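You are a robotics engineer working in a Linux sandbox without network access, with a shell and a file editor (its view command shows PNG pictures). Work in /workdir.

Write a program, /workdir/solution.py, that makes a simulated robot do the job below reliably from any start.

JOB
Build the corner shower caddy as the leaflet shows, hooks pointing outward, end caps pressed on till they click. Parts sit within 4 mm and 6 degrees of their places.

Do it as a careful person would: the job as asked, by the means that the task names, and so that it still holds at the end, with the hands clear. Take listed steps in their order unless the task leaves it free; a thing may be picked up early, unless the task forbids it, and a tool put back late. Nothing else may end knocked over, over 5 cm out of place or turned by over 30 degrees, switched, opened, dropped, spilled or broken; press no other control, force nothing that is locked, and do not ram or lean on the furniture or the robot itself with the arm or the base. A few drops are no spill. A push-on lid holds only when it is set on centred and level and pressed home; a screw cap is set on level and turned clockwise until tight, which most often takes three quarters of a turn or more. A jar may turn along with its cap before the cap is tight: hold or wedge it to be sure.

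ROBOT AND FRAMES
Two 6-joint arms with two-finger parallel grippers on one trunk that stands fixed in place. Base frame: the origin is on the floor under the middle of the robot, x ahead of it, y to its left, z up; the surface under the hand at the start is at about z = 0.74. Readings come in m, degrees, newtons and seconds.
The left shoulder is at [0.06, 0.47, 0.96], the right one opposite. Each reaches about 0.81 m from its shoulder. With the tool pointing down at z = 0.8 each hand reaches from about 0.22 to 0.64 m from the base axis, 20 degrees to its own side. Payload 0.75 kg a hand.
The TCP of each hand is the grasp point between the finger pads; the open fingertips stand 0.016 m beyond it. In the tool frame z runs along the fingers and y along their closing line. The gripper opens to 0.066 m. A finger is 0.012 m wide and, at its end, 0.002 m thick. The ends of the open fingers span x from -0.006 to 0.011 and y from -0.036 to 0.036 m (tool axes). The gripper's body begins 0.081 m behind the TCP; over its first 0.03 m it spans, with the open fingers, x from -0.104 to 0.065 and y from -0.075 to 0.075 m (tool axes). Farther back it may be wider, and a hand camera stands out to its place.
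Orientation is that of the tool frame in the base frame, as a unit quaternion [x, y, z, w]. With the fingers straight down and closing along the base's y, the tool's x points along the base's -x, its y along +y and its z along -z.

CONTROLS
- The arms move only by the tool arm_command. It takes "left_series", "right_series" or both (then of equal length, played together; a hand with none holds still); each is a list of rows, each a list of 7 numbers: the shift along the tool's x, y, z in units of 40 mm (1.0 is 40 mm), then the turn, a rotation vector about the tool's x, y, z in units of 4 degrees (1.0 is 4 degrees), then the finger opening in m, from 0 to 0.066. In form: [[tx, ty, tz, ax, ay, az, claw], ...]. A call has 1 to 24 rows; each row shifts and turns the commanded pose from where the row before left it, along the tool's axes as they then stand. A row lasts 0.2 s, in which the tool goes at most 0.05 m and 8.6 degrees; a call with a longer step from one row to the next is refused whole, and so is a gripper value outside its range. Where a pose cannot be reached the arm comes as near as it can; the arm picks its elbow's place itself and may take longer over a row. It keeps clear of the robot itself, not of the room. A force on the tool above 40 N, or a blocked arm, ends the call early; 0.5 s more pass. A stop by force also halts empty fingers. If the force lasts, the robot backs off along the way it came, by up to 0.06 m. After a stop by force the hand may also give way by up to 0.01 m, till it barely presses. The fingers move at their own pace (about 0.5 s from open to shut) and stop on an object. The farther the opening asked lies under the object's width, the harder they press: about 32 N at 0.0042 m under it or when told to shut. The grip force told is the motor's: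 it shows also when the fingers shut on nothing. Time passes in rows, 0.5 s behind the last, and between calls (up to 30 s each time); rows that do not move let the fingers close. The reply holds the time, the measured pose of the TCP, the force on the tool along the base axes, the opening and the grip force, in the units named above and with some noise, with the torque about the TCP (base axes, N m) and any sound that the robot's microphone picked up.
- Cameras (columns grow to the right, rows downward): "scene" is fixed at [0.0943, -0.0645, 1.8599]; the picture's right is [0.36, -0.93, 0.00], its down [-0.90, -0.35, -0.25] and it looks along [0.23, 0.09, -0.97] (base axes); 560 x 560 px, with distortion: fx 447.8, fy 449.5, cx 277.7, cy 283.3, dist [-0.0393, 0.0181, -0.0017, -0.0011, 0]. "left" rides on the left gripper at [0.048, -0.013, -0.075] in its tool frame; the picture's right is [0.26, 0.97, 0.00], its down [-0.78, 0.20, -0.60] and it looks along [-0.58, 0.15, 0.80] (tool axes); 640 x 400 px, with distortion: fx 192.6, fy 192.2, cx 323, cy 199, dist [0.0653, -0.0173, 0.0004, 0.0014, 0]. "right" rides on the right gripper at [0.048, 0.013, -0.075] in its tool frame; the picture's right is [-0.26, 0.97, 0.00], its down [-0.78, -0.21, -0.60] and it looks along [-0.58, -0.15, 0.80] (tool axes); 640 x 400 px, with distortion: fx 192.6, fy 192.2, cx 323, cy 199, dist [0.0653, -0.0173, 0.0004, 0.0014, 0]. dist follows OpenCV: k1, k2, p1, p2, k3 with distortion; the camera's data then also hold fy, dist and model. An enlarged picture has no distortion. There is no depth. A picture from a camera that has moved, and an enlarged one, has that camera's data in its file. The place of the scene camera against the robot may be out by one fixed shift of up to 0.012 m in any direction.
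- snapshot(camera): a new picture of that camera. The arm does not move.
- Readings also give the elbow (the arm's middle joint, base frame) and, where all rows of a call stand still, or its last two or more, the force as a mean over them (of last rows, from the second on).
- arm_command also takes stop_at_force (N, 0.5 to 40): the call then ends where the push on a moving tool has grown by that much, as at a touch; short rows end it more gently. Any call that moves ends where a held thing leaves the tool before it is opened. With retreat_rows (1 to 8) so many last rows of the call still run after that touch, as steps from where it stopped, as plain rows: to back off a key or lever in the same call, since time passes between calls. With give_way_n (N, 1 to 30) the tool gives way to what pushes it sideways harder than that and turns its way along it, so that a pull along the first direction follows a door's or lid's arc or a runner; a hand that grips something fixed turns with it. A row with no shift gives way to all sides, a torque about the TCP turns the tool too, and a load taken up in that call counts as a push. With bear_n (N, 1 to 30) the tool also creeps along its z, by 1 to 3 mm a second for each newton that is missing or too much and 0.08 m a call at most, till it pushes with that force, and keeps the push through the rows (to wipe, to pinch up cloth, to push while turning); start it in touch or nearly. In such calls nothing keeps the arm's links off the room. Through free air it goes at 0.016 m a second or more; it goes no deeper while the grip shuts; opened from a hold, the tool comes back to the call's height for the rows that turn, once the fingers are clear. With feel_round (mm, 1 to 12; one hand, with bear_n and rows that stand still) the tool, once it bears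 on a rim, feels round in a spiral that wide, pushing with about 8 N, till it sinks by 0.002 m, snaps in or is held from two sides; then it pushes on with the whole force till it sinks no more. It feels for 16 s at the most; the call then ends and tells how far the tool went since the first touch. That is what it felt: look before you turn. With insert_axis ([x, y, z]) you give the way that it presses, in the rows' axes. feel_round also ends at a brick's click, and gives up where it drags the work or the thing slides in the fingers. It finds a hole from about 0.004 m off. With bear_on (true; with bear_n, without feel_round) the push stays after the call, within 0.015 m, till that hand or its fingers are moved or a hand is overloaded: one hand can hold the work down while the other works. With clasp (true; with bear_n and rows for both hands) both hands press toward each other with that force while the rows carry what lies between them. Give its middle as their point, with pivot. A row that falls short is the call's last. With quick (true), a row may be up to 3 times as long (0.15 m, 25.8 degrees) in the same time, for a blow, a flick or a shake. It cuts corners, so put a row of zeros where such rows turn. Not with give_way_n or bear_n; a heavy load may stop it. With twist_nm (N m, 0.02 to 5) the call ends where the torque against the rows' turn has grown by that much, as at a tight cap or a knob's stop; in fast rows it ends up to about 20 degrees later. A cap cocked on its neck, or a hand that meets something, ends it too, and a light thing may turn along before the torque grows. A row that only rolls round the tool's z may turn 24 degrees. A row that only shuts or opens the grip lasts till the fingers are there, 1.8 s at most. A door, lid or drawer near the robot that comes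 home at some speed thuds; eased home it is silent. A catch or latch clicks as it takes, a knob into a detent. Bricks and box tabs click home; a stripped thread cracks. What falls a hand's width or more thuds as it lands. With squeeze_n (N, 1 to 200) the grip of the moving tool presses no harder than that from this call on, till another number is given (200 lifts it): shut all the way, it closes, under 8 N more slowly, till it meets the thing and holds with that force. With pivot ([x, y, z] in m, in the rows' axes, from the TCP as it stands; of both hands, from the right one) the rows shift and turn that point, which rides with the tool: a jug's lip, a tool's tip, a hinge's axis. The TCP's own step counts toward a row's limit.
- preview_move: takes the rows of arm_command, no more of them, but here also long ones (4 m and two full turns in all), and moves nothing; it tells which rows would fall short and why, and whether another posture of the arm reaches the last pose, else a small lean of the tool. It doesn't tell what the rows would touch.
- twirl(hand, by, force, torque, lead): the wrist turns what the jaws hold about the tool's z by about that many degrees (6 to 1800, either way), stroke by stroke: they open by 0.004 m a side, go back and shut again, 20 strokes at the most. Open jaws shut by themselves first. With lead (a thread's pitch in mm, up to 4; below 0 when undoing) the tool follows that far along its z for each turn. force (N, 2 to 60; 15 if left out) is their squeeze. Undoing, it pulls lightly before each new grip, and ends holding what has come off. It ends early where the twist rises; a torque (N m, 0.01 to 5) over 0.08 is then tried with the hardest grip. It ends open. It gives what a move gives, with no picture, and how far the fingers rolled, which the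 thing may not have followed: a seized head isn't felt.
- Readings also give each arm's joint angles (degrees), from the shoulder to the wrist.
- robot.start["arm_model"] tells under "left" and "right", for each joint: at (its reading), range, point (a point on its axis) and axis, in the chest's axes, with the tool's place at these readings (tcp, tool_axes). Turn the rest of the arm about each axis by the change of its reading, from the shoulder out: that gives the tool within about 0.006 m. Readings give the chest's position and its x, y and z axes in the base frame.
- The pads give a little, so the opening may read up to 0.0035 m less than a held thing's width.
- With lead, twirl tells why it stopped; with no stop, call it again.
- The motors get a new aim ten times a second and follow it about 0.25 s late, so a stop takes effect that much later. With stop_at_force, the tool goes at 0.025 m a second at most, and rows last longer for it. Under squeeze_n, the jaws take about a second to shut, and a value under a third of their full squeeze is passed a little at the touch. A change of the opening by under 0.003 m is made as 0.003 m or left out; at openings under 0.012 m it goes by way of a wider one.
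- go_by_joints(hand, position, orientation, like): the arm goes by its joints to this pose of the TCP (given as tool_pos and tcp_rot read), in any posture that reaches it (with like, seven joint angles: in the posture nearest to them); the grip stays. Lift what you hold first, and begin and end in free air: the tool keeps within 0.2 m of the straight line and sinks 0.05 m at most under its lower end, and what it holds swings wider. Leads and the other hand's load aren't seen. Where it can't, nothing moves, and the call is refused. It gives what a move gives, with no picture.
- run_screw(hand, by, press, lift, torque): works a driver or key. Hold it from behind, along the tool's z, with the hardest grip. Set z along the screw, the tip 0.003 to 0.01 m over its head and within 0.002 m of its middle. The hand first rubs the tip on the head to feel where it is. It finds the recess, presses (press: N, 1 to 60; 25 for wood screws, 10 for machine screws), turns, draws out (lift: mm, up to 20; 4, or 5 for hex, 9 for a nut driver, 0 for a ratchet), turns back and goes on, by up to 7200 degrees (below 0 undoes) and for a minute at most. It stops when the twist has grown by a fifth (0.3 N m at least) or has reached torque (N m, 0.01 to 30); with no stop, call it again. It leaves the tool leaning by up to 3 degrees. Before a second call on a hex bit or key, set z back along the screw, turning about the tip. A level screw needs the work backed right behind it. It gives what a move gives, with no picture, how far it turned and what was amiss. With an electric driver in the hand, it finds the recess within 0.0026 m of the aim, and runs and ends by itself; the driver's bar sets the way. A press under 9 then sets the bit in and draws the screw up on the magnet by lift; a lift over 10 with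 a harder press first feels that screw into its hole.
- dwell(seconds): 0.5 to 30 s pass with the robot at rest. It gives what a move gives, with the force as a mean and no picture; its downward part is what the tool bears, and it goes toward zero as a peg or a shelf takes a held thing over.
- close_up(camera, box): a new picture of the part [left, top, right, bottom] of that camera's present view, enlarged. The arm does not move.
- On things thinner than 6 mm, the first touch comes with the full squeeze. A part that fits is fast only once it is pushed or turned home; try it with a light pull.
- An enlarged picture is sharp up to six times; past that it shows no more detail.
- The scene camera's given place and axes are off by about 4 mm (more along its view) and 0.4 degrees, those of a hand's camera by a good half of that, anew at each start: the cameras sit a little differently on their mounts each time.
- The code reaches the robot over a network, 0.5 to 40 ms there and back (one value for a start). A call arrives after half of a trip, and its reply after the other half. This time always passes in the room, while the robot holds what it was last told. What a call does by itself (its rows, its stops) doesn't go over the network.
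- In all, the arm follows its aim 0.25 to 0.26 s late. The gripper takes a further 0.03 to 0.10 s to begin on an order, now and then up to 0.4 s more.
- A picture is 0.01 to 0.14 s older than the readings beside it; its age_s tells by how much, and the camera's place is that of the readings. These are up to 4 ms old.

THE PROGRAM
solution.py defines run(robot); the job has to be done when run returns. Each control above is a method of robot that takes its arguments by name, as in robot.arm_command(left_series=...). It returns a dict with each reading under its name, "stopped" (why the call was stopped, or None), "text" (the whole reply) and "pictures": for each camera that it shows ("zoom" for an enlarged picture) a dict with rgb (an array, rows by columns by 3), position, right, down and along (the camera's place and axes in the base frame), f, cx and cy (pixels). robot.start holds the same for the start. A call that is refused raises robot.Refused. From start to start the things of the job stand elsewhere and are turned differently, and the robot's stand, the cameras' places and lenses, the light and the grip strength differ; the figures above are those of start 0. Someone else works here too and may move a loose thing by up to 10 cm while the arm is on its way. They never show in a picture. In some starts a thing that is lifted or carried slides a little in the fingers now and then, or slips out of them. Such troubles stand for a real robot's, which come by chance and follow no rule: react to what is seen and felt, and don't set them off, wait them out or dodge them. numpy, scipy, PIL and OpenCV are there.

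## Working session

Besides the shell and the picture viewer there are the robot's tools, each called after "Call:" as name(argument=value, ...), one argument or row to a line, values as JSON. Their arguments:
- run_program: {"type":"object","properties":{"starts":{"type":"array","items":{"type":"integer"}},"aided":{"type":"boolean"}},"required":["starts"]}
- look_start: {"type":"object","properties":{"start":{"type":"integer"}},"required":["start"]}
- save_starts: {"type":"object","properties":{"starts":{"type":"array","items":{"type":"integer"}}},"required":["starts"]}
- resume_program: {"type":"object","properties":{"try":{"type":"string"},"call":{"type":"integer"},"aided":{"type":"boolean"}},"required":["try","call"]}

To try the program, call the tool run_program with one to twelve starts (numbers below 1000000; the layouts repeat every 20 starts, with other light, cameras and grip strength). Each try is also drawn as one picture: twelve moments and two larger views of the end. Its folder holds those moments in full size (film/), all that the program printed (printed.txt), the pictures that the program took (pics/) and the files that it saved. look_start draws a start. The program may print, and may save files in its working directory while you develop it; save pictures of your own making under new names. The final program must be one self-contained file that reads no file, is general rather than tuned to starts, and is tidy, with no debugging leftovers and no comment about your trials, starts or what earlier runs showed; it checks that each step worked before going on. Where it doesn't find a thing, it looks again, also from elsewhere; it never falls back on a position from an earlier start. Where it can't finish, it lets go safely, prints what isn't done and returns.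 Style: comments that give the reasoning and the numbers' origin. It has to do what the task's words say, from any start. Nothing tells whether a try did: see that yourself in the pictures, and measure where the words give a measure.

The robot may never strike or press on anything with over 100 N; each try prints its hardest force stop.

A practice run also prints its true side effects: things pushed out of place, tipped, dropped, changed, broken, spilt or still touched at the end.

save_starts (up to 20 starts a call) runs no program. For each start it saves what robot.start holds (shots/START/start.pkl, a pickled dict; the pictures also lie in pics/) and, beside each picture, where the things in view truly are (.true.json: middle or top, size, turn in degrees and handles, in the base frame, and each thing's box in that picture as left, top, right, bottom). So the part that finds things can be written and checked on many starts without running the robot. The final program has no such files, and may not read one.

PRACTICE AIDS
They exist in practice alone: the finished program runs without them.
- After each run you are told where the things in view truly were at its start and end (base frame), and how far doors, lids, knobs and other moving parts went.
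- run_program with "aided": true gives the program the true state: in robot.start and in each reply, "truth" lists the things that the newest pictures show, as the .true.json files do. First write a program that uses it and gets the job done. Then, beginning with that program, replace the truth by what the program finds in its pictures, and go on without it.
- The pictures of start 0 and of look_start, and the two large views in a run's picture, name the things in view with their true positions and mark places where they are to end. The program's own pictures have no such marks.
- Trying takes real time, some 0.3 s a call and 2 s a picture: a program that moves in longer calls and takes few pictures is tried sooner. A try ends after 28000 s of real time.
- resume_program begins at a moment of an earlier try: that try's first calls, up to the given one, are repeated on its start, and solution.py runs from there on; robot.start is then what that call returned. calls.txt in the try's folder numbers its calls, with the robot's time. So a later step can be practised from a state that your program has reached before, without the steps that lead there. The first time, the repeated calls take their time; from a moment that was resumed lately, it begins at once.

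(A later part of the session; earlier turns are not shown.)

Call:
run_program(
  starts=[0,1,5,15,3,7],
  aided=true,
)

```text
start 0: the program crashed; ended at 2 s after 2 calls; force stops 0; side effects: none; picture: runs/026_start0/film.png
truly, at the start (base frame, m): caddy base middle [0.503, -0.004, 0.753], turned -91.0 degrees; hook shelf middle [0.46, 0.277, 0.75], turned -91.0 degrees; soap shelf middle [0.468, -0.336, 0.75], turned -93.0 degrees; long leg middle [0.32, 0.445, 0.812], turned -93.0 degrees; short leg middle [0.317, 0.395, 0.797], turned -93.0 degrees; long leg middle [0.311, 0.295, 0.812], turned -93.0 degrees; short leg middle [0.314, 0.345, 0.797], turned -93.0 degrees; long leg middle [0.308, 0.246, 0.812], turned -93.0 degrees; short leg middle [0.305, 0.196, 0.797], turned -93.0 degrees; flannel hook middle [0.289, -0.371, 0.777], turned -95.0 degrees; flannel hook middle [0.283, -0.43, 0.777], turned -95.0 degrees; drip pan middle [0.329, 0.098, 0.751], turned -6.0 degrees; soap pan middle [0.286, -0.013, 0.75], turned 5.0 degrees; drain grid middle [0.338, -0.107, 0.752], turned 17.0 degrees; rose soap middle [0.274, -0.19, 0.75], turned 5.0 degrees; brush pot middle [0.322, -0.279, 0.775], turned -80.0 degrees
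truly, at the end (base frame, m): caddy base middle [0.503, -0.004, 0.753], turned -91.0 degrees; hook shelf middle [0.46, 0.277, 0.75], turned -91.0 degrees; soap shelf middle [0.468, -0.336, 0.75], turned -93.0 degrees; long leg middle [0.32, 0.445, 0.812], turned -93.0 degrees; short leg middle [0.317, 0.395, 0.797], turned -93.0 degrees; long leg middle [0.311, 0.295, 0.812], turned -93.0 degrees; short leg middle [0.314, 0.345, 0.797], turned -93.0 degrees; long leg middle [0.308, 0.246, 0.812], turned -93.0 degrees; short leg middle [0.305, 0.196, 0.797], turned -93.0 degrees; flannel hook middle [0.289, -0.371, 0.777], turned -95.0 degrees; flannel hook middle [0.283, -0.43, 0.777], turned -95.0 degrees; drip pan middle [0.329, 0.098, 0.751], turned -6.0 degrees; soap pan middle [0.286, -0.013, 0.75], turned 5.0 degrees; drain grid middle [0.338, -0.107, 0.752], turned 17.0 degrees; rose soap middle [0.274, -0.19, 0.75], turned 5.0 degrees; brush pot middle [0.322, -0.279, 0.775], turned -80.0 degrees
Traceback (most recent call last):
  File "solution.py", line 22, in run
    m.run(harness.Recorder(robot,m.dev))
    ~~~~~^^^^^^^^^^^^^^^^^^^^^^^^^^^^^^^
  File "/tmp/caddy_6326.py", line 2053, in run
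    fitter.build()
    ~~~~~~~~~~~~^^
  File "/tmp/caddy_6326.py", line 2023, in build
    if self.step():
       ~~~~~~~~~^^
  File "/tmp/caddy_6326.py", line 2003, in step
    self.bench.survey()
    ~~~~~~~~~~~~~~~~~^^
  File "/tmp/caddy_6326.py", line 1356, in survey
    self.scan((x, y, TABLE_Z))
    ~~~~~~~~~^^^^^^^^^^^^^^^^^
  File "/tmp/caddy_6326.py", line 1309, in scan
    arm, view = self.glance(np.array(point))
                ~~~~~~~~~~~^^^^^^^^^^^^^^^^^
  File "/tmp/caddy_6326.py", line 1290, in glance
    obstacles = self.obstacles()
  File "/tmp/caddy_6326.py", line 1395, in obstacles
    return cKDTree(np.concatenate(clouds))
                   ~~~~~~~~~~~~~~^^^^^^^^
ValueError: need at least one array to concatenate

start 1: the program crashed; ended at 2 s after 2 calls; force stops 0; side effects: none; picture: runs/026_start1/film.png
truly, at the start (base frame, m): caddy base middle [0.604, -0.019, 0.753], turned -102.0 degrees; hook shelf middle [0.618, 0.31, 0.75], turned -91.0 degrees; soap shelf middle [0.628, -0.339, 0.75], turned -99.0 degrees; long leg middle [0.424, 0.401, 0.812], turned -100.0 degrees; short leg middle [0.416, 0.352, 0.797], turned -100.0 degrees; long leg middle [0.399, 0.253, 0.812], turned -100.0 degrees; short leg middle [0.408, 0.302, 0.797], turned -100.0 degrees; long leg middle [0.391, 0.204, 0.812], turned -100.0 degrees; short leg middle [0.383, 0.155, 0.797], turned -100.0 degrees; flannel hook middle [0.423, -0.44, 0.777], turned -100.0 degrees; flannel hook middle [0.412, -0.499, 0.777], turned -100.0 degrees; drip pan middle [0.402, 0.06, 0.751], turned -8.0 degrees; soap pan middle [0.383, -0.031, 0.75], turned 5.0 degrees; drain grid middle [0.365, -0.112, 0.752], turned 7.0 degrees; rose soap middle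 [0.427, -0.198, 0.75], turned 9.0 degrees; brush pot middle [0.472, -0.292, 0.775], turned -104.0 degrees
truly, at the end (base frame, m): caddy base middle [0.604, -0.019, 0.753], turned -102.0 degrees; hook shelf middle [0.618, 0.31, 0.75], turned -91.0 degrees; soap shelf middle [0.628, -0.339, 0.75], turned -99.0 degrees; long leg middle [0.424, 0.401, 0.812], turned -100.0 degrees; short leg middle [0.416, 0.352, 0.797], turned -100.0 degrees; long leg middle [0.399, 0.253, 0.812], turned -100.0 degrees; short leg middle [0.408, 0.302, 0.797], turned -100.0 degrees; long leg middle [0.391, 0.204, 0.812], turned -100.0 degrees; short leg middle [0.383, 0.155, 0.797], turned -100.0 degrees; flannel hook middle [0.423, -0.44, 0.777], turned -100.0 degrees; flannel hook middle [0.412, -0.499, 0.777], turned -100.0 degrees; drip pan middle [0.402, 0.06, 0.751], turned -8.0 degrees; soap pan middle [0.383, -0.031, 0.75], turned 5.0 degrees; drain grid middle [0.365, -0.112, 0.752], turned 7.0 degrees; rose soap middle [0.427, -0.198, 0.75], turned 9.0 degrees; brush pot middle [0.472, -0.292, 0.775], turned -104.0 degrees
Traceback (most recent call last):
  File "solution.py", line 22, in run
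    m.run(harness.Recorder(robot,m.dev))
    ~~~~~^^^^^^^^^^^^^^^^^^^^^^^^^^^^^^^
  File "/tmp/caddy_6342.py", line 2053, in run
    fitter.build()
    ~~~~~~~~~~~~^^
  File "/tmp/caddy_6342.py", line 2023, in build
    if self.step():
       ~~~~~~~~~^^
  File "/tmp/caddy_6342.py", line 2003, in step
    self.bench.survey()
    ~~~~~~~~~~~~~~~~~^^
  File "/tmp/caddy_6342.py", line 1356, in survey
    self.scan((x, y, TABLE_Z))
    ~~~~~~~~~^^^^^^^^^^^^^^^^^
  File "/tmp/caddy_6342.py", line 1309, in scan
    arm, view = self.glance(np.array(point))
                ~~~~~~~~~~~^^^^^^^^^^^^^^^^^
  File "/tmp/caddy_6342.py", line 1290, in glance
    obstacles = self.obstacles()
  File "/tmp/caddy_6342.py", line 1395, in obstacles
    return cKDTree(np.concatenate(clouds))
                   ~~~~~~~~~~~~~~^^^^^^^^
ValueError: need at least one array to concatenate

start 5: the program crashed; ended at 2 s after 2 calls; force stops 0; side effects: none; picture: runs/026_start5/film.png
truly, at the start (base frame, m): caddy base middle [0.607, -0.011, 0.753], turned -83.0 degrees; hook shelf middle [0.561, 0.307, 0.75], turned -99.0 degrees; soap shelf middle [0.587, -0.374, 0.75], turned -95.0 degrees; long leg middle [0.364, 0.417, 0.812], turned -85.0 degrees; short leg middle [0.368, 0.367, 0.797], turned -85.0 degrees; long leg middle [0.377, 0.267, 0.812], turned -85.0 degrees; short leg middle [0.372, 0.317, 0.797], turned -85.0 degrees; long leg middle [0.381, 0.217, 0.812], turned -85.0 degrees; short leg middle [0.385, 0.168, 0.797], turned -85.0 degrees; flannel hook middle [0.39, -0.38, 0.777], turned -79.0 degrees; flannel hook middle [0.402, -0.439, 0.777], turned -79.0 degrees; drip pan middle [0.376, 0.081, 0.751], turned -8.0 degrees; soap pan middle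 [0.397, -0.01, 0.75], turned -7.0 degrees; drain grid middle [0.362, -0.111, 0.752], turned 13.0 degrees; rose soap middle [0.35, -0.195, 0.75], turned -18.0 degrees; brush pot middle [0.405, -0.266, 0.775], turned -87.0 degrees
truly, at the end (base frame, m): caddy base middle [0.607, -0.011, 0.753], turned -83.0 degrees; hook shelf middle [0.561, 0.307, 0.75], turned -99.0 degrees; soap shelf middle [0.587, -0.374, 0.75], turned -95.0 degrees; long leg middle [0.364, 0.417, 0.812], turned -85.0 degrees; short leg middle [0.368, 0.367, 0.797], turned -85.0 degrees; long leg middle [0.377, 0.267, 0.812], turned -85.0 degrees; short leg middle [0.372, 0.317, 0.797], turned -85.0 degrees; long leg middle [0.381, 0.217, 0.812], turned -85.0 degrees; short leg middle [0.385, 0.168, 0.797], turned -85.0 degrees; flannel hook middle [0.39, -0.38, 0.777], turned -79.0 degrees; flannel hook middle [0.402, -0.439, 0.777], turned -79.0 degrees; drip pan middle [0.376, 0.081, 0.751], turned -8.0 degrees; soap pan middle [0.397, -0.01, 0.75], turned -7.0 degrees; drain grid middle [0.362, -0.111, 0.752], turned 13.0 degrees; rose soap middle [0.35, -0.195, 0.75], turned -18.0 degrees; brush pot middle [0.405, -0.266, 0.775], turned -87.0 degrees
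Traceback (most recent call last):
  File "solution.py", line 22, in run
    m.run(harness.Recorder(robot,m.dev))
    ~~~~~^^^^^^^^^^^^^^^^^^^^^^^^^^^^^^^
  File "/tmp/caddy_6313.py", line 2053, in run
    fitter.build()
    ~~~~~~~~~~~~^^
  File "/tmp/caddy_6313.py", line 2023, in build
    if self.step():
       ~~~~~~~~~^^
  File "/tmp/caddy_6313.py", line 2003, in step
    self.bench.survey()
    ~~~~~~~~~~~~~~~~~^^
  File "/tmp/caddy_6313.py", line 1356, in survey
    self.scan((x, y, TABLE_Z))
    ~~~~~~~~~^^^^^^^^^^^^^^^^^
  File "/tmp/caddy_6313.py", line 1309, in scan
    arm, view = self.glance(np.array(point))
                ~~~~~~~~~~~^^^^^^^^^^^^^^^^^
  File "/tmp/caddy_6313.py", line 1290, in glance
    obstacles = self.obstacles()
  File "/tmp/caddy_6313.py", line 1395, in obstacles
    return cKDTree(np.concatenate(clouds))
                   ~~~~~~~~~~~~~~^^^^^^^^
ValueError: need at least one array to concatenate

start 15: the program crashed; ended at 2 s after 2 calls; force stops 0; side effects: none; picture: runs/026_start15/film.png
truly, at the start (base frame, m): caddy base middle [0.57, -0.033, 0.753], turned -95.0 degrees; hook shelf middle [0.544, 0.254, 0.75], turned -90.0 degrees; soap shelf middle [0.58, -0.337, 0.75], turned -93.0 degrees; long leg middle [0.387, 0.416, 0.812], turned -95.0 degrees; short leg middle [0.383, 0.366, 0.797], turned -95.0 degrees; long leg middle [0.375, 0.267, 0.812], turned -95.0 degrees; short leg middle [0.379, 0.316, 0.797], turned -95.0 degrees; long leg middle [0.371, 0.217, 0.812], turned -95.0 degrees; short leg middle [0.367, 0.167, 0.797], turned -95.0 degrees; flannel hook middle [0.414, -0.367, 0.777], turned -91.0 degrees; flannel hook middle [0.413, -0.427, 0.777], turned -91.0 degrees;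 drip pan middle [0.365, 0.079, 0.751], turned -2.0 degrees; soap pan middle [0.38, -0.014, 0.75], turned -5.0 degrees; drain grid middle [0.378, -0.098, 0.752], turned 9.0 degrees; rose soap middle [0.406, -0.177, 0.75], turned -1.0 degrees; brush pot middle [0.353, -0.259, 0.775], turned -108.0 degrees
truly, at the end (base frame, m): caddy base middle [0.57, -0.033, 0.753], turned -95.0 degrees; hook shelf middle [0.544, 0.254, 0.75], turned -90.0 degrees; soap shelf middle [0.58, -0.337, 0.75], turned -93.0 degrees; long leg middle [0.387, 0.416, 0.812], turned -95.0 degrees; short leg middle [0.383, 0.366, 0.797], turned -95.0 degrees; long leg middle [0.375, 0.267, 0.812], turned -95.0 degrees; short leg middle [0.379, 0.316, 0.797], turned -95.0 degrees; long leg middle [0.371, 0.217, 0.812], turned -95.0 degrees; short leg middle [0.367, 0.167, 0.797], turned -95.0 degrees; flannel hook middle [0.414, -0.367, 0.777], turned -91.0 degrees; flannel hook middle [0.413, -0.427, 0.777], turned -91.0 degrees; drip pan middle [0.365, 0.079, 0.751], turned -2.0 degrees; soap pan middle [0.38, -0.014, 0.75], turned -5.0 degrees; drain grid middle [0.378, -0.098, 0.752], turned 9.0 degrees; rose soap middle [0.406, -0.177, 0.75], turned -1.0 degrees; brush pot middle [0.353, -0.259, 0.775], turned -108.0 degrees
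Traceback (most recent call last):
  File "solution.py", line 22, in run
    m.run(harness.Recorder(robot,m.dev))
    ~~~~~^^^^^^^^^^^^^^^^^^^^^^^^^^^^^^^
  File "/tmp/caddy_6317.py", line 2053, in run
    fitter.build()
    ~~~~~~~~~~~~^^
  File "/tmp/caddy_6317.py", line 2023, in build
    if self.step():
       ~~~~~~~~~^^
  File "/tmp/caddy_6317.py", line 2003, in step
    self.bench.survey()
    ~~~~~~~~~~~~~~~~~^^
  File "/tmp/caddy_6317.py", line 1356, in survey
    self.scan((x, y, TABLE_Z))
    ~~~~~~~~~^^^^^^^^^^^^^^^^^
  File "/tmp/caddy_6317.py", line 1309, in scan
    arm, view = self.glance(np.array(point))
                ~~~~~~~~~~~^^^^^^^^^^^^^^^^^
  File "/tmp/caddy_6317.py", line 1290, in glance
    obstacles = self.obstacles()
  File "/tmp/caddy_6317.py", line 1395, in obstacles
    return cKDTree(np.concatenate(clouds))
                   ~~~~~~~~~~~~~~^^^^^^^^
ValueError: need at least one array to concatenate

start 3: the program crashed; ended at 2 s after 2 calls; force stops 0; side effects: none; picture: runs/026_start3/film.png
truly, at the start (base frame, m): caddy base middle [0.573, -0.04, 0.753], turned -87.0 degrees; hook shelf middle [0.569, 0.285, 0.75], turned -84.0 degrees; soap shelf middle [0.585, -0.364, 0.75], turned -86.0 degrees; long leg middle [0.389, 0.417, 0.812], turned -83.0 degrees; short leg middle [0.395, 0.367, 0.797], turned -83.0 degrees; long leg middle [0.406, 0.268, 0.812], turned -83.0 degrees; short leg middle [0.401, 0.318, 0.797], turned -83.0 degrees; long leg middle [0.412, 0.218, 0.812], turned -83.0 degrees; short leg middle [0.418, 0.169, 0.797], turned -83.0 degrees; flannel hook middle [0.41, -0.423, 0.777], turned -107.0 degrees; flannel hook middle [0.392, -0.48, 0.777], turned -107.0 degrees; drip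 pan middle [0.39, 0.069, 0.751], turned -7.0 degrees; soap pan middle [0.394, -0.018, 0.75], turned 14.0 degrees; drain grid middle [0.362, -0.109, 0.752], turned 0.0 degrees; rose soap middle [0.394, -0.184, 0.75], turned -7.0 degrees; brush pot middle [0.414, -0.302, 0.775], turned -86.0 degrees
truly, at the end (base frame, m): caddy base middle [0.573, -0.04, 0.753], turned -87.0 degrees; hook shelf middle [0.569, 0.285, 0.75], turned -84.0 degrees; soap shelf middle [0.585, -0.364, 0.75], turned -86.0 degrees; long leg middle [0.389, 0.417, 0.812], turned -83.0 degrees; short leg middle [0.395, 0.367, 0.797], turned -83.0 degrees; long leg middle [0.406, 0.268, 0.812], turned -83.0 degrees; short leg middle [0.401, 0.318, 0.797], turned -83.0 degrees; long leg middle [0.412, 0.218, 0.812], turned -83.0 degrees; short leg middle [0.418, 0.169, 0.797], turned -83.0 degrees; flannel hook middle [0.41, -0.423, 0.777], turned -107.0 degrees; flannel hook middle [0.392, -0.48, 0.777], turned -107.0 degrees; drip pan middle [0.39, 0.069, 0.751], turned -7.0 degrees; soap pan middle [0.394, -0.018, 0.75], turned 14.0 degrees; drain grid middle [0.362, -0.109, 0.752], turned 0.0 degrees; rose soap middle [0.394, -0.184, 0.75], turned -7.0 degrees; brush pot middle [0.414, -0.302, 0.775], turned -86.0 degrees
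Traceback (most recent call last):
  File "solution.py", line 22, in run
    m.run(harness.Recorder(robot,m.dev))
    ~~~~~^^^^^^^^^^^^^^^^^^^^^^^^^^^^^^^
  File "/tmp/caddy_6334.py", line 2053, in run
    fitter.build()
    ~~~~~~~~~~~~^^
  File "/tmp/caddy_6334.py", line 2023, in build
    if self.step():
       ~~~~~~~~~^^
  File "/tmp/caddy_6334.py", line 2003, in step
    self.bench.survey()
    ~~~~~~~~~~~~~~~~~^^
  File "/tmp/caddy_6334.py", line 1356, in survey
    self.scan((x, y, TABLE_Z))
    ~~~~~~~~~^^^^^^^^^^^^^^^^^
  File "/tmp/caddy_6334.py", line 1309, in scan
    arm, view = self.glance(np.array(point))
                ~~~~~~~~~~~^^^^^^^^^^^^^^^^^
  File "/tmp/caddy_6334.py", line 1290, in glance
    obstacles = self.obstacles()
  File "/tmp/caddy_6334.py", line 1395, in obstacles
    return cKDTree(np.concatenate(clouds))
                   ~~~~~~~~~~~~~~^^^^^^^^
ValueError: need at least one array to concatenate

start 7: the program crashed; ended at 2 s after 2 calls; force stops 0; side effects: none; picture: runs/026_start7/film.png
truly, at the start (base frame, m): caddy base middle [0.607, -0.017, 0.753], turned -95.0 degrees; hook shelf middle [0.588, 0.323, 0.75], turned -102.0 degrees; soap shelf middle [0.582, -0.325, 0.75], turned -96.0 degrees; long leg middle [0.39, 0.388, 0.812], turned -82.0 degrees; short leg middle [0.397, 0.338, 0.797], turned -82.0 degrees; long leg middle [0.41, 0.239, 0.812], turned -82.0 degrees; short leg middle [0.403, 0.289, 0.797], turned -82.0 degrees; long leg middle [0.417, 0.19, 0.812], turned -82.0 degrees; short leg middle [0.423, 0.14, 0.797], turned -82.0 degrees; flannel hook middle [0.41, -0.42, 0.777], turned -75.0 degrees; flannel hook middle [0.425, -0.478, 0.777], turned -75.0 degrees; drip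 pan middle [0.363, 0.063, 0.751], turned 1.0 degrees; soap pan middle [0.384, -0.014, 0.75], turned -1.0 degrees; drain grid middle [0.417, -0.104, 0.752], turned 12.0 degrees; rose soap middle [0.366, -0.18, 0.75], turned -25.0 degrees; brush pot middle [0.427, -0.292, 0.775], turned -85.0 degrees
truly, at the end (base frame, m): caddy base middle [0.607, -0.017, 0.753], turned -95.0 degrees; hook shelf middle [0.588, 0.323, 0.75], turned -102.0 degrees; soap shelf middle [0.582, -0.325, 0.75], turned -96.0 degrees; long leg middle [0.39, 0.388, 0.812], turned -82.0 degrees; short leg middle [0.397, 0.338, 0.797], turned -82.0 degrees; long leg middle [0.41, 0.239, 0.812], turned -82.0 degrees; short leg middle [0.403, 0.289, 0.797], turned -82.0 degrees; long leg middle [0.417, 0.19, 0.812], turned -82.0 degrees; short leg middle [0.423, 0.14, 0.797], turned -82.0 degrees; flannel hook middle [0.41, -0.42, 0.777], turned -75.0 degrees; flannel hook middle [0.425, -0.478, 0.777], turned -75.0 degrees; drip pan middle [0.363, 0.063, 0.751], turned 1.0 degrees; soap pan middle [0.384, -0.014, 0.75], turned -1.0 degrees; drain grid middle [0.417, -0.104, 0.752], turned 12.0 degrees; rose soap middle [0.366, -0.18, 0.75], turned -25.0 degrees; brush pot middle [0.427, -0.292, 0.775], turned -85.0 degrees
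Traceback (most recent call last):
  File "solution.py", line 22, in run
    m.run(harness.Recorder(robot,m.dev))
    ~~~~~^^^^^^^^^^^^^^^^^^^^^^^^^^^^^^^
  File "/tmp/caddy_6322.py", line 2053, in run
    fitter.build()
    ~~~~~~~~~~~~^^
  File "/tmp/caddy_6322.py", line 2023, in build
    if self.step():
       ~~~~~~~~~^^
  File "/tmp/caddy_6322.py", line 2003, in step
    self.bench.survey()
    ~~~~~~~~~~~~~~~~~^^
  File "/tmp/caddy_6322.py", line 1356, in survey
    self.scan((x, y, TABLE_Z))
    ~~~~~~~~~^^^^^^^^^^^^^^^^^
  File "/tmp/caddy_6322.py", line 1309, in scan
    arm, view = self.glance(np.array(point))
                ~~~~~~~~~~~^^^^^^^^^^^^^^^^^
  File "/tmp/caddy_6322.py", line 1290, in glance
    obstacles = self.obstacles()
  File "/tmp/caddy_6322.py", line 1395, in obstacles
    return cKDTree(np.concatenate(clouds))
                   ~~~~~~~~~~~~~~^^^^^^^^
ValueError: need at least one array to concatenate
```

```bash
cd /workdir && python3 - <<'E'
p='dev/s5_world.py';s=open(p).read()
s=s.replace("        return cKDTree(np.concatenate(clouds))","        return cKDTree(np.concatenate([np.zeros((0, 3)), *clouds]))")
open(p,'w').write(s)
E
python3 build.py; cat > /tmp/smoke.py <<'E'
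import sys,pickle;sys.path.insert(0,'/workdir/dev')
import harness,numpy as np
m=harness.load();m.dev.open('/tmp/smoke')
class R:
    start=pickle.load(open('/workdir/shots/0/start.pkl','rb'));n=0
b=m.Bench(R);o=b.obstacles();print(m.room(o,np.array([[.3,0,1.]])))
E
mkdir -p /tmp/smoke; python3 /tmp/smoke.py; python3 -m pyflakes dev/frozen.py 2>&1 | grep -v "'dev'" | head
```

```text
25.0
python3.13: No module named pyflakes
```

Call:
run_program(
  starts=[0,1,5,15,3],
  aided=true,
)

```text
start 0: the program ran to its end; ended at 949 s after 592 calls; force stops 0; side effects: none; picture: runs/027_start0/film.png
truly, at the start (base frame, m): caddy base middle [0.503, -0.004, 0.753], turned -91.0 degrees; hook shelf middle [0.46, 0.277, 0.75], turned -91.0 degrees; soap shelf middle [0.468, -0.336, 0.75], turned -93.0 degrees; long leg middle [0.32, 0.445, 0.812], turned -93.0 degrees; short leg middle [0.317, 0.395, 0.797], turned -93.0 degrees; long leg middle [0.311, 0.295, 0.812], turned -93.0 degrees; short leg middle [0.314, 0.345, 0.797], turned -93.0 degrees; long leg middle [0.308, 0.246, 0.812], turned -93.0 degrees; short leg middle [0.305, 0.196, 0.797], turned -93.0 degrees; flannel hook middle [0.289, -0.371, 0.777], turned -95.0 degrees; flannel hook middle [0.283, -0.43, 0.777], turned -95.0 degrees; drip pan middle [0.329, 0.098, 0.751], turned -6.0 degrees; soap pan middle [0.286, -0.013, 0.75], turned 5.0 degrees; drain grid middle [0.338, -0.107, 0.752], turned 17.0 degrees; rose soap middle [0.274, -0.19, 0.75], turned 5.0 degrees; brush pot middle [0.322, -0.279, 0.775], turned -80.0 degrees
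truly, at the end (base frame, m): caddy base middle [0.394, 0.0, 0.753], turned -92.0 degrees; hook shelf middle [0.39, 0.0, 0.86], turned -91.0 degrees; soap shelf middle [0.394, 0.0, 0.938], turned -92.0 degrees; long leg middle [0.358, -0.102, 0.812], turned -75.0 degrees; short leg middle [0.358, -0.101, 0.905], turned 147.0 degrees; long leg middle [0.363, 0.103, 0.812], turned -75.0 degrees; short leg middle [0.363, 0.103, 0.905], turned 149.0 degrees; long leg middle [0.463, -0.002, 0.812], turned 164.0 degrees; short leg middle [0.463, -0.002, 0.905], turned -164.0 degrees; flannel hook middle [0.295, 0.062, 0.859], turned -108.0 degrees; flannel hook middle [0.292, -0.057, 0.859], turned -74.0 degrees; drip pan middle [0.366, 0.0, 0.757], turned -91.0 degrees; soap pan middle [0.513, -0.186, 0.75], turned -30.0 degrees; drain grid middle [0.46, -0.506, 0.752], turned -59.0 degrees; rose soap middle [0.274, -0.19, 0.75], turned 5.0 degrees; brush pot middle [0.322, -0.279, 0.775], turned -80.0 degrees

start 1: the program ran to its end; ended at 1158 s after 725 calls; force stops 0; side effects: none; picture: runs/027_start1/film.png
truly, at the start (base frame, m): caddy base middle [0.604, -0.019, 0.753], turned -102.0 degrees; hook shelf middle [0.618, 0.31, 0.75], turned -91.0 degrees; soap shelf middle [0.628, -0.339, 0.75], turned -99.0 degrees; long leg middle [0.424, 0.401, 0.812], turned -100.0 degrees; short leg middle [0.416, 0.352, 0.797], turned -100.0 degrees; long leg middle [0.399, 0.253, 0.812], turned -100.0 degrees; short leg middle [0.408, 0.302, 0.797], turned -100.0 degrees; long leg middle [0.391, 0.204, 0.812], turned -100.0 degrees; short leg middle [0.383, 0.155, 0.797], turned -100.0 degrees; flannel hook middle [0.423, -0.44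, 0.777], turned -100.0 degrees; flannel hook middle [0.412, -0.499, 0.777], turned -100.0 degrees; drip pan middle [0.402, 0.06, 0.751], turned -8.0 degrees; soap pan middle [0.383, -0.031, 0.75], turned 5.0 degrees; drain grid middle [0.365, -0.112, 0.752], turned 7.0 degrees; rose soap middle [0.427, -0.198, 0.75], turned 9.0 degrees; brush pot middle [0.472, -0.292, 0.775], turned -104.0 degrees
truly, at the end (base frame, m): caddy base middle [0.414, -0.026, 0.753], turned -91.0 degrees; hook shelf middle [0.409, -0.026, 0.86], turned -90.0 degrees; soap shelf middle [0.414, -0.026, 0.938], turned -91.0 degrees; long leg middle [0.379, -0.129, 0.812], turned -75.0 degrees; short leg middle [0.379, -0.129, 0.905], turned 135.0 degrees; long leg middle [0.381, 0.077, 0.812], turned -59.0 degrees; short leg middle [0.381, 0.077, 0.905], turned -180.0 degrees; long leg middle [0.483, -0.026, 0.812], turned 148.0 degrees; short leg middle [0.483, -0.026, 0.905], turned -30.0 degrees; flannel hook middle [0.313, 0.034, 0.859], turned -107.0 degrees; flannel hook middle [0.312, -0.084, 0.859], turned -73.0 degrees; drip pan middle [0.385, -0.026, 0.757], turned -91.0 degrees; soap pan middle [0.373, -0.026, 0.942], turned 89.0 degrees; drain grid middle [0.372, -0.025, 0.949], turned 89.0 degrees; rose soap middle [0.371, -0.027, 0.971], turned -91.0 degrees; brush pot middle [0.435, -0.026, 0.967], turned -30.0 degrees

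start 5: the program ran to its end; ended at 1061 s after 678 calls; force stops 0; side effects: none; picture: runs/027_start5/film.png
truly, at the start (base frame, m): caddy base middle [0.607, -0.011, 0.753], turned -83.0 degrees; hook shelf middle [0.561, 0.307, 0.75], turned -99.0 degrees; soap shelf middle [0.587, -0.374, 0.75], turned -95.0 degrees; long leg middle [0.364, 0.417, 0.812], turned -85.0 degrees; short leg middle [0.368, 0.367, 0.797], turned -85.0 degrees; long leg middle [0.377, 0.267, 0.812], turned -85.0 degrees; short leg middle [0.372, 0.317, 0.797], turned -85.0 degrees; long leg middle [0.381, 0.217, 0.812], turned -85.0 degrees; short leg middle [0.385, 0.168, 0.797], turned -85.0 degrees; flannel hook middle [0.39, -0.38, 0.777], turned -79.0 degrees; flannel hook middle [0.402, -0.439, 0.777], turned -79.0 degrees; drip pan middle [0.376, 0.081, 0.751], turned -8.0 degrees; soap pan middle [0.397, -0.01, 0.75], turned -7.0 degrees; drain grid middle [0.362, -0.111, 0.752], turned 13.0 degrees; rose soap middle [0.35, -0.195, 0.75], turned -18.0 degrees; brush pot middle [0.405, -0.266, 0.775], turned -87.0 degrees
truly, at the end (base frame, m): caddy base middle [0.406, -0.012, 0.753], turned -89.0 degrees; hook shelf middle [0.402, -0.011, 0.86], turned -89.0 degrees; soap shelf middle [0.406, -0.011, 0.938], turned -89.0 degrees; long leg middle [0.374, -0.115, 0.812], turned -52.0 degrees; short leg middle [0.374, -0.114, 0.905], turned -44.0 degrees; long leg middle [0.371, 0.09, 0.812], turned -85.0 degrees; short leg middle [0.371, 0.09, 0.905], turned -179.0 degrees; long leg middle [0.475, -0.01, 0.812], turned -43.0 degrees; short leg middle [0.476, -0.01, 0.905], turned -15.0 degrees; flannel hook middle [0.305, 0.045, 0.859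], turned -106.0 degrees; flannel hook middle [0.307, -0.073, 0.859], turned -72.0 degrees; drip pan middle [0.378, -0.013, 0.757], turned -89.0 degrees; soap pan middle [0.366, -0.012, 0.942], turned 91.0 degrees; drain grid middle [0.365, -0.01, 0.949], turned 90.0 degrees; rose soap middle [0.366, -0.009, 0.971], turned 89.0 degrees; brush pot middle [0.427, -0.01, 0.967], turned -16.0 degrees

start 15: the program ran to its end; ended at 1184 s after 751 calls; force stops 0; side effects: none; picture: runs/027_start15/film.png
truly, at the start (base frame, m): caddy base middle [0.57, -0.033, 0.753], turned -95.0 degrees; hook shelf middle [0.544, 0.254, 0.75], turned -90.0 degrees; soap shelf middle [0.58, -0.337, 0.75], turned -93.0 degrees; long leg middle [0.387, 0.416, 0.812], turned -95.0 degrees; short leg middle [0.383, 0.366, 0.797], turned -95.0 degrees; long leg middle [0.375, 0.267, 0.812], turned -95.0 degrees; short leg middle [0.379, 0.316, 0.797], turned -95.0 degrees; long leg middle [0.371, 0.217, 0.812], turned -95.0 degrees; short leg middle [0.367, 0.167, 0.797], turned -95.0 degrees; flannel hook middle [0.414, -0.367, 0.777], turned -91.0 degrees; flannel hook middle [0.413, -0.427, 0.777], turned -91.0 degrees; drip pan middle [0.365, 0.079, 0.751], turned -2.0 degrees; soap pan middle [0.38, -0.014, 0.75], turned -5.0 degrees; drain grid middle [0.378, -0.098, 0.752], turned 9.0 degrees; rose soap middle [0.406, -0.177, 0.75], turned -1.0 degrees; brush pot middle [0.353, -0.259, 0.775], turned -108.0 degrees
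truly, at the end (base frame, m): caddy base middle [0.395, -0.01, 0.753], turned -90.0 degrees; hook shelf middle [0.39, -0.01, 0.86], turned -90.0 degrees; soap shelf middle [0.396, -0.011, 0.938], turned -90.0 degrees; long leg middle [0.361, -0.113, 0.812], turned -72.0 degrees; short leg middle [0.361, -0.113, 0.905], turned -61.0 degrees; long leg middle [0.362, 0.092, 0.812], turned -73.0 degrees; short leg middle [0.362, 0.092, 0.905], turned 164.0 degrees; long leg middle [0.464, -0.011, 0.812], turned -46.0 degrees; short leg middle [0.464, -0.011, 0.905], turned -16.0 degrees; flannel hook middle [0.294, 0.049, 0.859], turned -107.0 degrees; flannel hook middle [0.294, -0.068, 0.859], turned -73.0 degrees; drip pan middle [0.367, -0.011, 0.757], turned -90.0 degrees; soap pan middle [0.355, -0.01, 0.942], turned 90.0 degrees; drain grid middle [0.354, -0.01, 0.949], turned 91.0 degrees; rose soap middle [0.355, -0.011, 0.971], turned 90.0 degrees; brush pot middle [0.416, -0.012, 0.967], turned -156.0 degrees

start 3: the program ran to its end; ended at 1126 s after 716 calls; force stops 0; side effects: none; picture: runs/027_start3/film.png
truly, at the start (base frame, m): caddy base middle [0.573, -0.04, 0.753], turned -87.0 degrees; hook shelf middle [0.569, 0.285, 0.75], turned -84.0 degrees; soap shelf middle [0.585, -0.364, 0.75], turned -86.0 degrees; long leg middle [0.389, 0.417, 0.812], turned -83.0 degrees; short leg middle [0.395, 0.367, 0.797], turned -83.0 degrees; long leg middle [0.406, 0.268, 0.812], turned -83.0 degrees; short leg middle [0.401, 0.318, 0.797], turned -83.0 degrees; long leg middle [0.412, 0.218, 0.812], turned -83.0 degrees; short leg middle [0.418, 0.169, 0.797], turned -83.0 degrees; flannel hook middle [0.41, -0.423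, 0.777], turned -107.0 degrees; flannel hook middle [0.392, -0.48, 0.777], turned -107.0 degrees; drip pan middle [0.39, 0.069, 0.751], turned -7.0 degrees; soap pan middle [0.394, -0.018, 0.75], turned 14.0 degrees; drain grid middle [0.362, -0.109, 0.752], turned 0.0 degrees; rose soap middle [0.394, -0.184, 0.75], turned -7.0 degrees; brush pot middle [0.414, -0.302, 0.775], turned -86.0 degrees
truly, at the end (base frame, m): caddy base middle [0.406, -0.007, 0.753], turned -92.0 degrees; hook shelf middle [0.401, -0.007, 0.86], turned -92.0 degrees; soap shelf middle [0.406, -0.006, 0.938], turned -92.0 degrees; long leg middle [0.369, -0.109, 0.812], turned -65.0 degrees; short leg middle [0.369, -0.108, 0.905], turned -46.0 degrees; long leg middle [0.375, 0.096, 0.812], turned -76.0 degrees; short leg middle [0.375, 0.096, 0.905], turned 179.0 degrees; long leg middle [0.475, -0.009, 0.812], turned -39.0 degrees; short leg middle [0.475, -0.009, 0.905], turned -34.0 degrees; flannel hook middle [0.307, 0.055, 0.859], turned -109.0 degrees; flannel hook middle [0.303, -0.063, 0.859], turned -75.0 degrees; drip pan middle [0.378, -0.007, 0.757], turned -92.0 degrees; soap pan middle [0.366, -0.005, 0.942], turned 88.0 degrees; drain grid middle [0.364, -0.006, 0.949], turned 88.0 degrees; rose soap middle [0.364, -0.005, 0.971], turned 88.0 degrees; brush pot middle [0.425, -0.007, 0.967], turned -148.0 degrees
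```

```bash
cd /workdir && for s in 0 1 5 15 3; do echo "== $s"; grep -E "MISHAP|PRINT|END|PRESS HOME|FALLEN|CAL| coax [0-9]" runs/027_start$s/log.txt | cut -c1-170; done
```

```text
== 0
  1    4   CAL left 0.81 [ 0.94 -1.85 -2.71]
  1    4   CAL left 0.81 [ 0.94 -1.85 -2.73]
  1    4   CAL left 0.95 [ 0.88 -2.11 -2.74]
  2    6   CAL right 0.84 [ 2.02  0.95 -3.81]
  2    6   CAL right 0.85 [ 2.02  0.96 -3.87]
  2    6   CAL right 0.97 [ 1.86  0.66 -3.8 ]
326  519     coax 10 0.25 [-0.5  -0.8   8.42] 0.03 [0.57 8.31 0.36 0.08]
329  529     coax 5 0.25 [ 1.12 -0.53  4.22] 0.04 [0.64 4.02 0.11 0.22]
332  538     coax 1 0.25 [ 0.14 -2.19  0.47] 0.1 [0.82 0.18 0.47 0.22]
364  590     coax 10 0.25 [-1.08 -0.18 10.28] 0.21 [0.05 9.94 0.42 0.38]
367  600     coax 5 0.25 [-2.42 -0.76  3.91] 0.87 [0.26 3.82 1.57 0.71]
370  608     coax 1 0.25 [-1.36 -0.49  1.65] 0.1 [0.05 0.85 0.57 0.86]
546  922 MISHAP the fingers met something on their way to the end cap
549  926 MISHAP the right arm did not get there
560  940 MISHAP the fingers met something on their way to the end cap
562  944 MISHAP the right arm did not get there
574  958 MISHAP the fingers met something on their way to the end cap
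576  961 MISHAP the right arm did not get there
588  975 MISHAP the fingers met something on their way to the end cap
590  979 MISHAP the right arm did not get there
592  983 PRINT Not done: end cap, end cap, soap pan, brush pot, drain grid, soap
592  983 END; waited 758.71
== 1
  1    4   CAL left 0.83 [ 2.51  1.92 -2.45]
  1    5   CAL left 0.84 [ 2.5   1.95 -2.51]
  1    5   CAL left 0.95 [ 2.44  1.75 -2.64]
  2    7   CAL right 0.9 [1.95 1.78 5.11]
  2    8   CAL right 0.9 [1.95 1.78 5.11]
  2    8   CAL right 0.93 [1.86 1.87 4.74]
300  465     coax 10 0.25 [-1.16 -2.    9.42] 0.03 [0.51 9.13 0.58 0.42]
303  475     coax 5 0.25 [-0.67 -2.28  4.62] 0.09 [0.64 4.17 0.5  0.37]
306  485     coax 1 0.25 [-0.42 -1.01  0.52] 0.06 [0.48 0.32 0.17 0.14]
342  541     coax 10 0.25 [-0.59 -0.45  9.72] 0.22 [0.21 9.79 0.13 0.08]
345  552     coax 5 0.25 [-1.16 -1.06  5.29] 0.38 [0.14 5.52 0.41 0.1 ]
348  561     coax 1 0.25 [-1.22 -1.52  0.88] 0.42 [0.02 1.14 0.44 0.29]
692 1237 MISHAP the soap does not sit right
725 1295 PRINT The caddy is built.
725 1295 END; waited 1041.4
== 5
  1    3   CAL left 0.89 [-0.77  1.45  0.41]
  1    3   CAL left 0.89 [-0.77  1.43  0.45]
  1    4   CAL left 0.97 [-0.85  1.2   0.41]
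  2    5   CAL right 0.81 [-1.03 -0.16 -5.85]
  2    6   CAL right 0.81 [-1.03 -0.15 -5.93]
  2    6   CAL right 0.98 [-1.04 -0.13 -6.39]
136  232 MISHAP the drip pan is not where it was
145  259    FALLEN drip pan 0.79 [0.38 0.53 0.74] 1 [8.96 6.66 2.7  2.37 4.78 3.07]
316  489     coax 10 0.25 [-0.98 -1.5   8.86] 0.13 [0.51 8.38 0.34 0.36]
319  499     coax 5 0.25 [-0.11 -1.93  5.44] 0.12 [0.68 4.98 0.46 0.32]
322  510     coax 1 0.25 [-0.02 -2.07  0.76] 0.11 [0.72 0.25 0.41 0.39]
351  554     coax 10 0.25 [-0.57 -1.04  9.7 ] 0.1 [0.24 9.54 0.41 0.25]
354  564     coax 5 0.25 [-0.66 -0.92  5.24] 0.2 [0.26 5.14 0.23 0.56]
357  575     coax 1 0.25 [-0.65 -0.63  1.47] 0.07 [0.37 1.09 0.21 0.7 ]
678 1177 PRINT The caddy is built.
678 1177 END; waited 935.96
== 15
  1    3   CAL left 0.87 [-0.81  0.75 -1.4 ]
  1    4   CAL left 0.87 [-0.79  0.81 -1.57]
  1    4   CAL left 0.98 [-0.97  0.48 -1.36]
  2    5   CAL right 0.81 [-2.42  0.9  -6.36]
  2    5   CAL right 0.79 [-2.43  0.92 -6.48]
  2    6   CAL right 0.94 [-2.59  0.89 -7.01]
322  472     coax 10 0.25 [-0.73 -1.42  8.64] 0.11 [0.29 8.08 0.74 0.16]
325  482     coax 5 0.25 [-1.04 -1.08  3.51] 0.12 [0.34 2.85 0.53 0.07]
328  493     coax 1 0.25 [-1.11 -1.75  2.28] 0.12 [0.34 1.57 0.68 0.13]
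331  502     coax 0 0.25 [-0.87 -0.78 -0.2 ] 0.85 [0.59 0.06 1.1  0.48]
362  549     coax 10 0.25 [-2.98 -0.07  9.1 ] 0.23 [0.22 8.68 0.4  0.47]
365  558     coax 5 0.25 [-2.54 -0.59  4.94] 0.13 [0.24 4.56 0.26 0.03]
368  567     coax 1 0.25 [-2.   -1.07  1.1 ] 0.13 [0.22 0.95 0.16 0.57]
751 1259 PRINT The caddy is built.
751 1259 END; waited 1024.6
== 3
  1    3   CAL left 0.87 [-0.73  2.87  1.85]
  1    3   CAL left 0.87 [-0.73  2.87  1.86]
  1    4   CAL left 0.88 [-0.84  2.7   1.79]
  2    5   CAL right 0.88 [-0.27  0.87  1.94]
  2    6   CAL right 0.88 [-0.27  0.87  1.94]
  2    6   CAL right 0.97 [-0.38  0.96  1.4 ]
126  224 MISHAP the fingers met something on their way to the drip pan
136  236 MISHAP the drip pan is not where it was
319  466     coax 10 0.25 [-1.31 -2.65 12.23] 0.19 [ 0.42 11.39  0.59  0.72]
322  476     coax 5 0.25 [-0.68 -1.44  2.34] 0.07 [0.4  1.75 0.51 0.06]
325  486     coax 1 0.25 [-0.61 -2.96  0.61] 0.06 [0.36 0.19 0.91 0.06]
355  534     coax 10 0.25 [-0.69 -0.27  9.69] 0.13 [0.2  9.76 0.42 0.2 ]
358  545     coax 5 0.25 [-0.98 -1.65  4.6 ] 0.33 [0.17 4.7  0.77 0.84]
361  555     coax 1 0.25 [-0.46 -1.33  1.14] 0.05 [0.17 1.02 0.8  0.99]
716 1222 PRINT The caddy is built.
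716 1222 END; waited 985.78
```

```bash
cd /workdir && ./lg.sh 027_start0 500 565 | cut -c1-200 | grep -v match; python3 - <<'E'
import sys;sys.path.insert(0,'dev')
import harness,numpy as np
C=harness.calls('runs/027_start0')
for n,name,kw,r in C:
    if 536<=n<=552 and name=='arm_command':
        s=list(kw)[0].split('_')[0]
        print(n,s,len(kw[s+'_series']),np.array(r[s+'_tool_pos'])*1000,r[s+'_joint angles'],r[s+'_wrist_force'],r['stopped'])
E
```

```text
503 841 look check soap shelf [0.9 0.73] rest [0.81 0.74]
503 841 truth soap shelf [-5.4 0.87 1.22] yaw 0.38 tilt 0.08 0
503 841 CHECK soap shelf [0.57 1.03 0.05 0.04]
503 841 FIT end cap
503 842 choose end cap 7.74 ('right', (([ 0., 0., 23.]), 30, 22))
505 847 look pick end cap [0.89] rest [0.96]
510 851 at grasp [0.44 0.58 1.07]
511 852 width 20.7 22 [0.47 0.6 1.1 ] 32.1
517 865 look hover end cap [0.55 0.89] rest [0.88 0.83]
517 865 hover [12.89 21.69 0.92 0. ] grip [ 0.87 0.16 1.52 -0.42 0.09 -0.07] width 20.7
523 873 look hover end cap [0.74 0.89] rest [0.77 0.74]
523 873 hover [0.61 0.38 0.86 0. ] grip [ 0.82 0.17 1.62 -0.31 0.91 0.72] width 20.7
524 875 lower 16.0 [-0.03 -0.2 15.05] [12.9, 16.4, 2.2]
525 876 lower 13.0 [-0.35 -0.6 10.23] [10.5, 13.0, 1.8]
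526 877 lower 7.5 [-0.55 -0.57 5.54] [3.5, 4.9, 3.5]
527 880 lower 2.0 [ 0.06 -0.09 2.76] [0.9, 1.9, 4.3]
528 885 lower -2.0 [0.59 0.6 1.57] [3.8, 4.2, 6.4]
529 889 press 6 [-0.25 -0.06 -0.28] [1.9, 2.3, 11.5]
530 893 press 10 [-0.36 -0.07 -0.29] [2.0, 1.2, 14.8]
531 897 press 14 [-0.16 -0.64 -0.77] [-6.0, -8.1, 16.0]
532 901 TEXT ['heard: snap']
532 901 press 18 [-0.32 -1.04 -1.56] [-4.8, -7.1, 18.3]
537 910 look check end cap [0.93 0.93] rest [0.81 0.7 ]
537 910 CHECK end cap [0.22 0.43 0.42 0. ]
537 910 FIT end cap
537 912 choose end cap 8.01 ('right', (([ 0., 0., 23.]), 30, 22))
539 917 look pick end cap [0.89] rest [0.91]
540 917 TEXT ["right hand out of reach, approached as far as the arm can: row 1 (row 1: the arm would meet the robot's body; short by 0.004 m and 0.0 degrees)"]
541 918 TEXT ["right hand out of reach, approached as far as the arm can: row 3 (row 3: the arm would meet the robot's body; short by 0.005 m and 1.0 degrees)"]
543 920 TEXT ["right hand out of reach, approached as far as the arm can: row 5 (row 5: the arm would meet the robot's body; short by 0.003 m and 0.0 degrees)"]
546 922 TEXT ["right hand out of reach, approached as far as the arm can: row 1 (row 1: the arm would meet the robot's body; short by 0.006 m and 0.0 degrees)"]
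546 922 MISHAP the fingers met something on their way to the end cap
547 923 REVIEW
549 926 MISHAP the right arm did not get there
549 926 REVIEW
551 929 look check base [0.59 0.85] rest [0.9 0.83]
551 929 truth base [-5.43 1.03 0.2 ] yaw 0.44 tilt 0.05 0
551 929 FIT end cap
551 931 choose end cap 9.01 ('right', (([ 0., 0., 23.]), 30, 22))
553 935 look pick end cap [0.89] rest [0.96]
554 935 TEXT ["right hand out of reach, approached as far as the arm can: row 4 (row 4: the arm would meet the robot's body; short by 0.004 m and 0.0 degrees)"]
555 936 TEXT ["right hand out of reach, approached as far as the arm can: row 3 (row 3: the arm would meet the robot's body; short by 0.003 m and 0.0 degrees)"]
557 938 TEXT ["right hand out of reach, approached as far as the arm can: row 5 (row 5: the arm would meet the robot's body; short by 0.003 m and 0.0 degrees)"]
560 940 TEXT ["right hand out of reach, approached as far as the arm can: row 1 (row 1: the arm would meet the robot's body; short by 0.006 m and 0.0 degrees)"]
560 940 MISHAP the fingers met something on their way to the end cap
561 942 REVIEW
562 944 MISHAP the right arm did not get there
562 944 REVIEW
565 947 look check base [0.63 0.82] rest [0.9 0.85]
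565 947 truth base [-5.46 0.89 0.2 ] yaw 0.46 tilt 0.05 0
565 948 FIT end cap
565 949 choose end cap 10.16 ('right', (([ 0., 0., 23.]), 30, 22))
538 right 23 [ 230.8 -397.3  821.4] [-7.5, -1.2, 0.0, 153.9, 41.3, 45.6, -141.1] [1.6, -0.7, 5.8] None
540 right 6 [ 231.8 -397.2  817.9] [-7.4, -0.2, 0.0, 153.9, 42.1, 44.7, -141.9] [0.9, -1.4, 5.2] None
541 right 6 [ 230.8 -398.6  820. ] [-7.4, -1.1, 0.0, 153.9, 41.0, 45.0, -141.6] [1.5, -1.5, 5.5] None
542 right 6 [ 231.5 -399.6  816.5] [-7.9, 0.2, 0.0, 153.8, 41.5, 44.7, -143.2] [2.5, -0.7, 5.8] None
543 right 6 [ 230.6 -399.   819.1] [-7.7, -0.5, 0.0, 153.7, 40.9, 45.3, -142.3] [2.7, -0.7, 3.4] None
544 right 6 [ 231.3 -399.8  817.4] [-7.7, -0.1, 0.0, 153.6, 40.9, 45.0, -142.1] [2.2, -0.3, 5.1] None
545 right 6 [ 229.9 -400.1  818.8] [-7.8, -0.5, 0.0, 153.7, 40.6, 45.4, -142.0] [2.1, 0.1, 3.9] None
546 right 4 [ 229.9 -400.1  818.8] [-7.8, -0.5, 0.0, 153.7, 40.6, 45.4, -142.0] [2.6, -0.1, 3.0] None
547 right 11 [ 242.4 -395.7  874.5] [-8.1, -12.3, 0.0, 149.5, 36.0, 57.7, -133.2] [0.0, 0.8, -6.7] None
548 left 7 [ 352.2  214.4 1087.9] [22.5, -12.8, 0.0, 111.0, 45.4, 60.8, -78.5] [1.9, -0.6, 4.5] None
549 right 12 [ 390.3 -205.  1098.4] [21.0, -6.0, 0.0, 102.8, 46.8, 62.4, -75.1] [2.1, -0.2, 4.7] None
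552 right 14 [ 229.  -397.5  820.8] [-7.4, -0.4, 0.0, 153.2, 40.1, 46.5, -140.1] [1.6, -0.3, 3.9] None
```

```bash
cd /workdir && cat > dev/patch.py <<'E'
def run(robot):
    import pickle
    b=Bench(robot);rng=np.random.default_rng(START);out=[]
    for arm in b.arms: b.retire(arm)
    for k in range(700):
        arm=b.arms[k%2];s=np.sign(arm.shoulder[1])
        while 1:
            p=np.array([rng.uniform(.12,.36),s*rng.uniform(-.05,.7),rng.choice([rng.uniform(.75,.85),rng.uniform(.85,1.15)])])
            T=aimed(p,rng.uniform(0,360),rng.uniform(0,60))
            if arm.ease(T)>0: break
        path=np.linspace(arm.solve(arm.sent),arm.solve(T),25)[1:];sent=arm.sent;rows=[]
        for q in path:
            aim=arm.frames(q)[-1];st=to_vector(inv(sent)@aim);sent=aim
            rows.append([*(st[:3]/.04).tolist(),*(st[3:]/(4*DEG)).tolist(),.04])
        r=robot.robot.preview_move(**{arm.side+'_series':rows})
        out.append((arm.side,path,r['text']))
    pickle.dump(out,open('prev.pkl','wb'))
E
```

```text
(no output)
```

Call:
run_program(
  starts=[0],
  aided=true,
)

```text
start 0: the program ran to its end; ended at 32 s after 702 calls; force stops 0; side effects: none; picture: runs/028_start0/film.png
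truly, at the start (base frame, m): caddy base middle [0.503, -0.004, 0.753], turned -91.0 degrees; hook shelf middle [0.46, 0.277, 0.75], turned -91.0 degrees; soap shelf middle [0.468, -0.336, 0.75], turned -93.0 degrees; long leg middle [0.32, 0.445, 0.812], turned -93.0 degrees; short leg middle [0.317, 0.395, 0.797], turned -93.0 degrees; long leg middle [0.311, 0.295, 0.812], turned -93.0 degrees; short leg middle [0.314, 0.345, 0.797], turned -93.0 degrees; long leg middle [0.308, 0.246, 0.812], turned -93.0 degrees; short leg middle [0.305, 0.196, 0.797], turned -93.0 degrees; flannel hook middle [0.289, -0.371, 0.777], turned -95.0 degrees; flannel hook middle [0.283, -0.43, 0.777], turned -95.0 degrees; drip pan middle [0.329, 0.098, 0.751], turned -6.0 degrees; soap pan middle [0.286, -0.013, 0.75], turned 5.0 degrees; drain grid middle [0.338, -0.107, 0.752], turned 17.0 degrees; rose soap middle [0.274, -0.19, 0.75], turned 5.0 degrees; brush pot middle [0.322, -0.279, 0.775], turned -80.0 degrees
truly, at the end (base frame, m): caddy base middle [0.503, -0.004, 0.753], turned -91.0 degrees; hook shelf middle [0.46, 0.277, 0.75], turned -91.0 degrees; soap shelf middle [0.468, -0.336, 0.75], turned -93.0 degrees; long leg middle [0.32, 0.445, 0.812], turned -93.0 degrees; short leg middle [0.317, 0.395, 0.797], turned -93.0 degrees; long leg middle [0.311, 0.295, 0.812], turned -93.0 degrees; short leg middle [0.314, 0.345, 0.797], turned -93.0 degrees; long leg middle [0.308, 0.246, 0.812], turned -93.0 degrees; short leg middle [0.305, 0.196, 0.797], turned -93.0 degrees; flannel hook middle [0.289, -0.371, 0.777], turned -95.0 degrees; flannel hook middle [0.283, -0.43, 0.777], turned -95.0 degrees; drip pan middle [0.329, 0.098, 0.751], turned -6.0 degrees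; soap pan middle [0.286, -0.013, 0.75], turned 5.0 degrees; drain grid middle [0.338, -0.107, 0.752], turned 17.0 degrees; rose soap middle [0.274, -0.19, 0.75], turned 5.0 degrees; brush pot middle [0.322, -0.279, 0.775], turned -80.0 degrees
```

```bash
cd /workdir && mv dev/patch.py dev/patch_preview.py; cat > /tmp/pv.py <<'E'
import sys,pickle,re,collections;sys.path.insert(0,'/workdir/dev')
import harness,numpy as np
m=harness.load()
O=pickle.load(open('/workdir/runs/028_start0/prev.pkl','rb'))
c=collections.Counter(re.sub(r'[-\d.]+','#',re.sub(r'rows? [\d, to]+','ROWS',o[2]))[:260] for o in O)
for k,v in c.most_common(8): print(v,k)
for o in O:
    if 'body' in o[2]: print(o[2]);break
E
python3 /tmp/pv.py
```

```text
596 every row is in reach
42 left hand would fall short: ROWS(ROWS: the arm would meet the robot's body; short by # m and # degrees; no clear posture reaches the last pose from here)
32 right hand would fall short: ROWS(ROWS: the arm would meet the robot's body; short by # m and # degrees; no clear posture reaches the last pose from here)
16 right hand would fall short: ROWS(ROWS: the arm would meet the robot's body; short by # m and # degrees; no clear posture reaches the last pose from here; it does with the tool turned by [#, #, #] degrees about the base axes)
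14 left hand would fall short: ROWS(ROWS: the arm would meet the robot's body; short by # m and # degrees; no clear posture reaches the last pose from here; it does with the tool turned by [#, #, #] degrees about the base axes)
right hand would fall short: row 19, 20, 21, 22, 23, 24 (row 19: the arm would meet the robot's body; short by 0.01 m and 5.0 degrees; no clear posture reaches the last pose from here)
```

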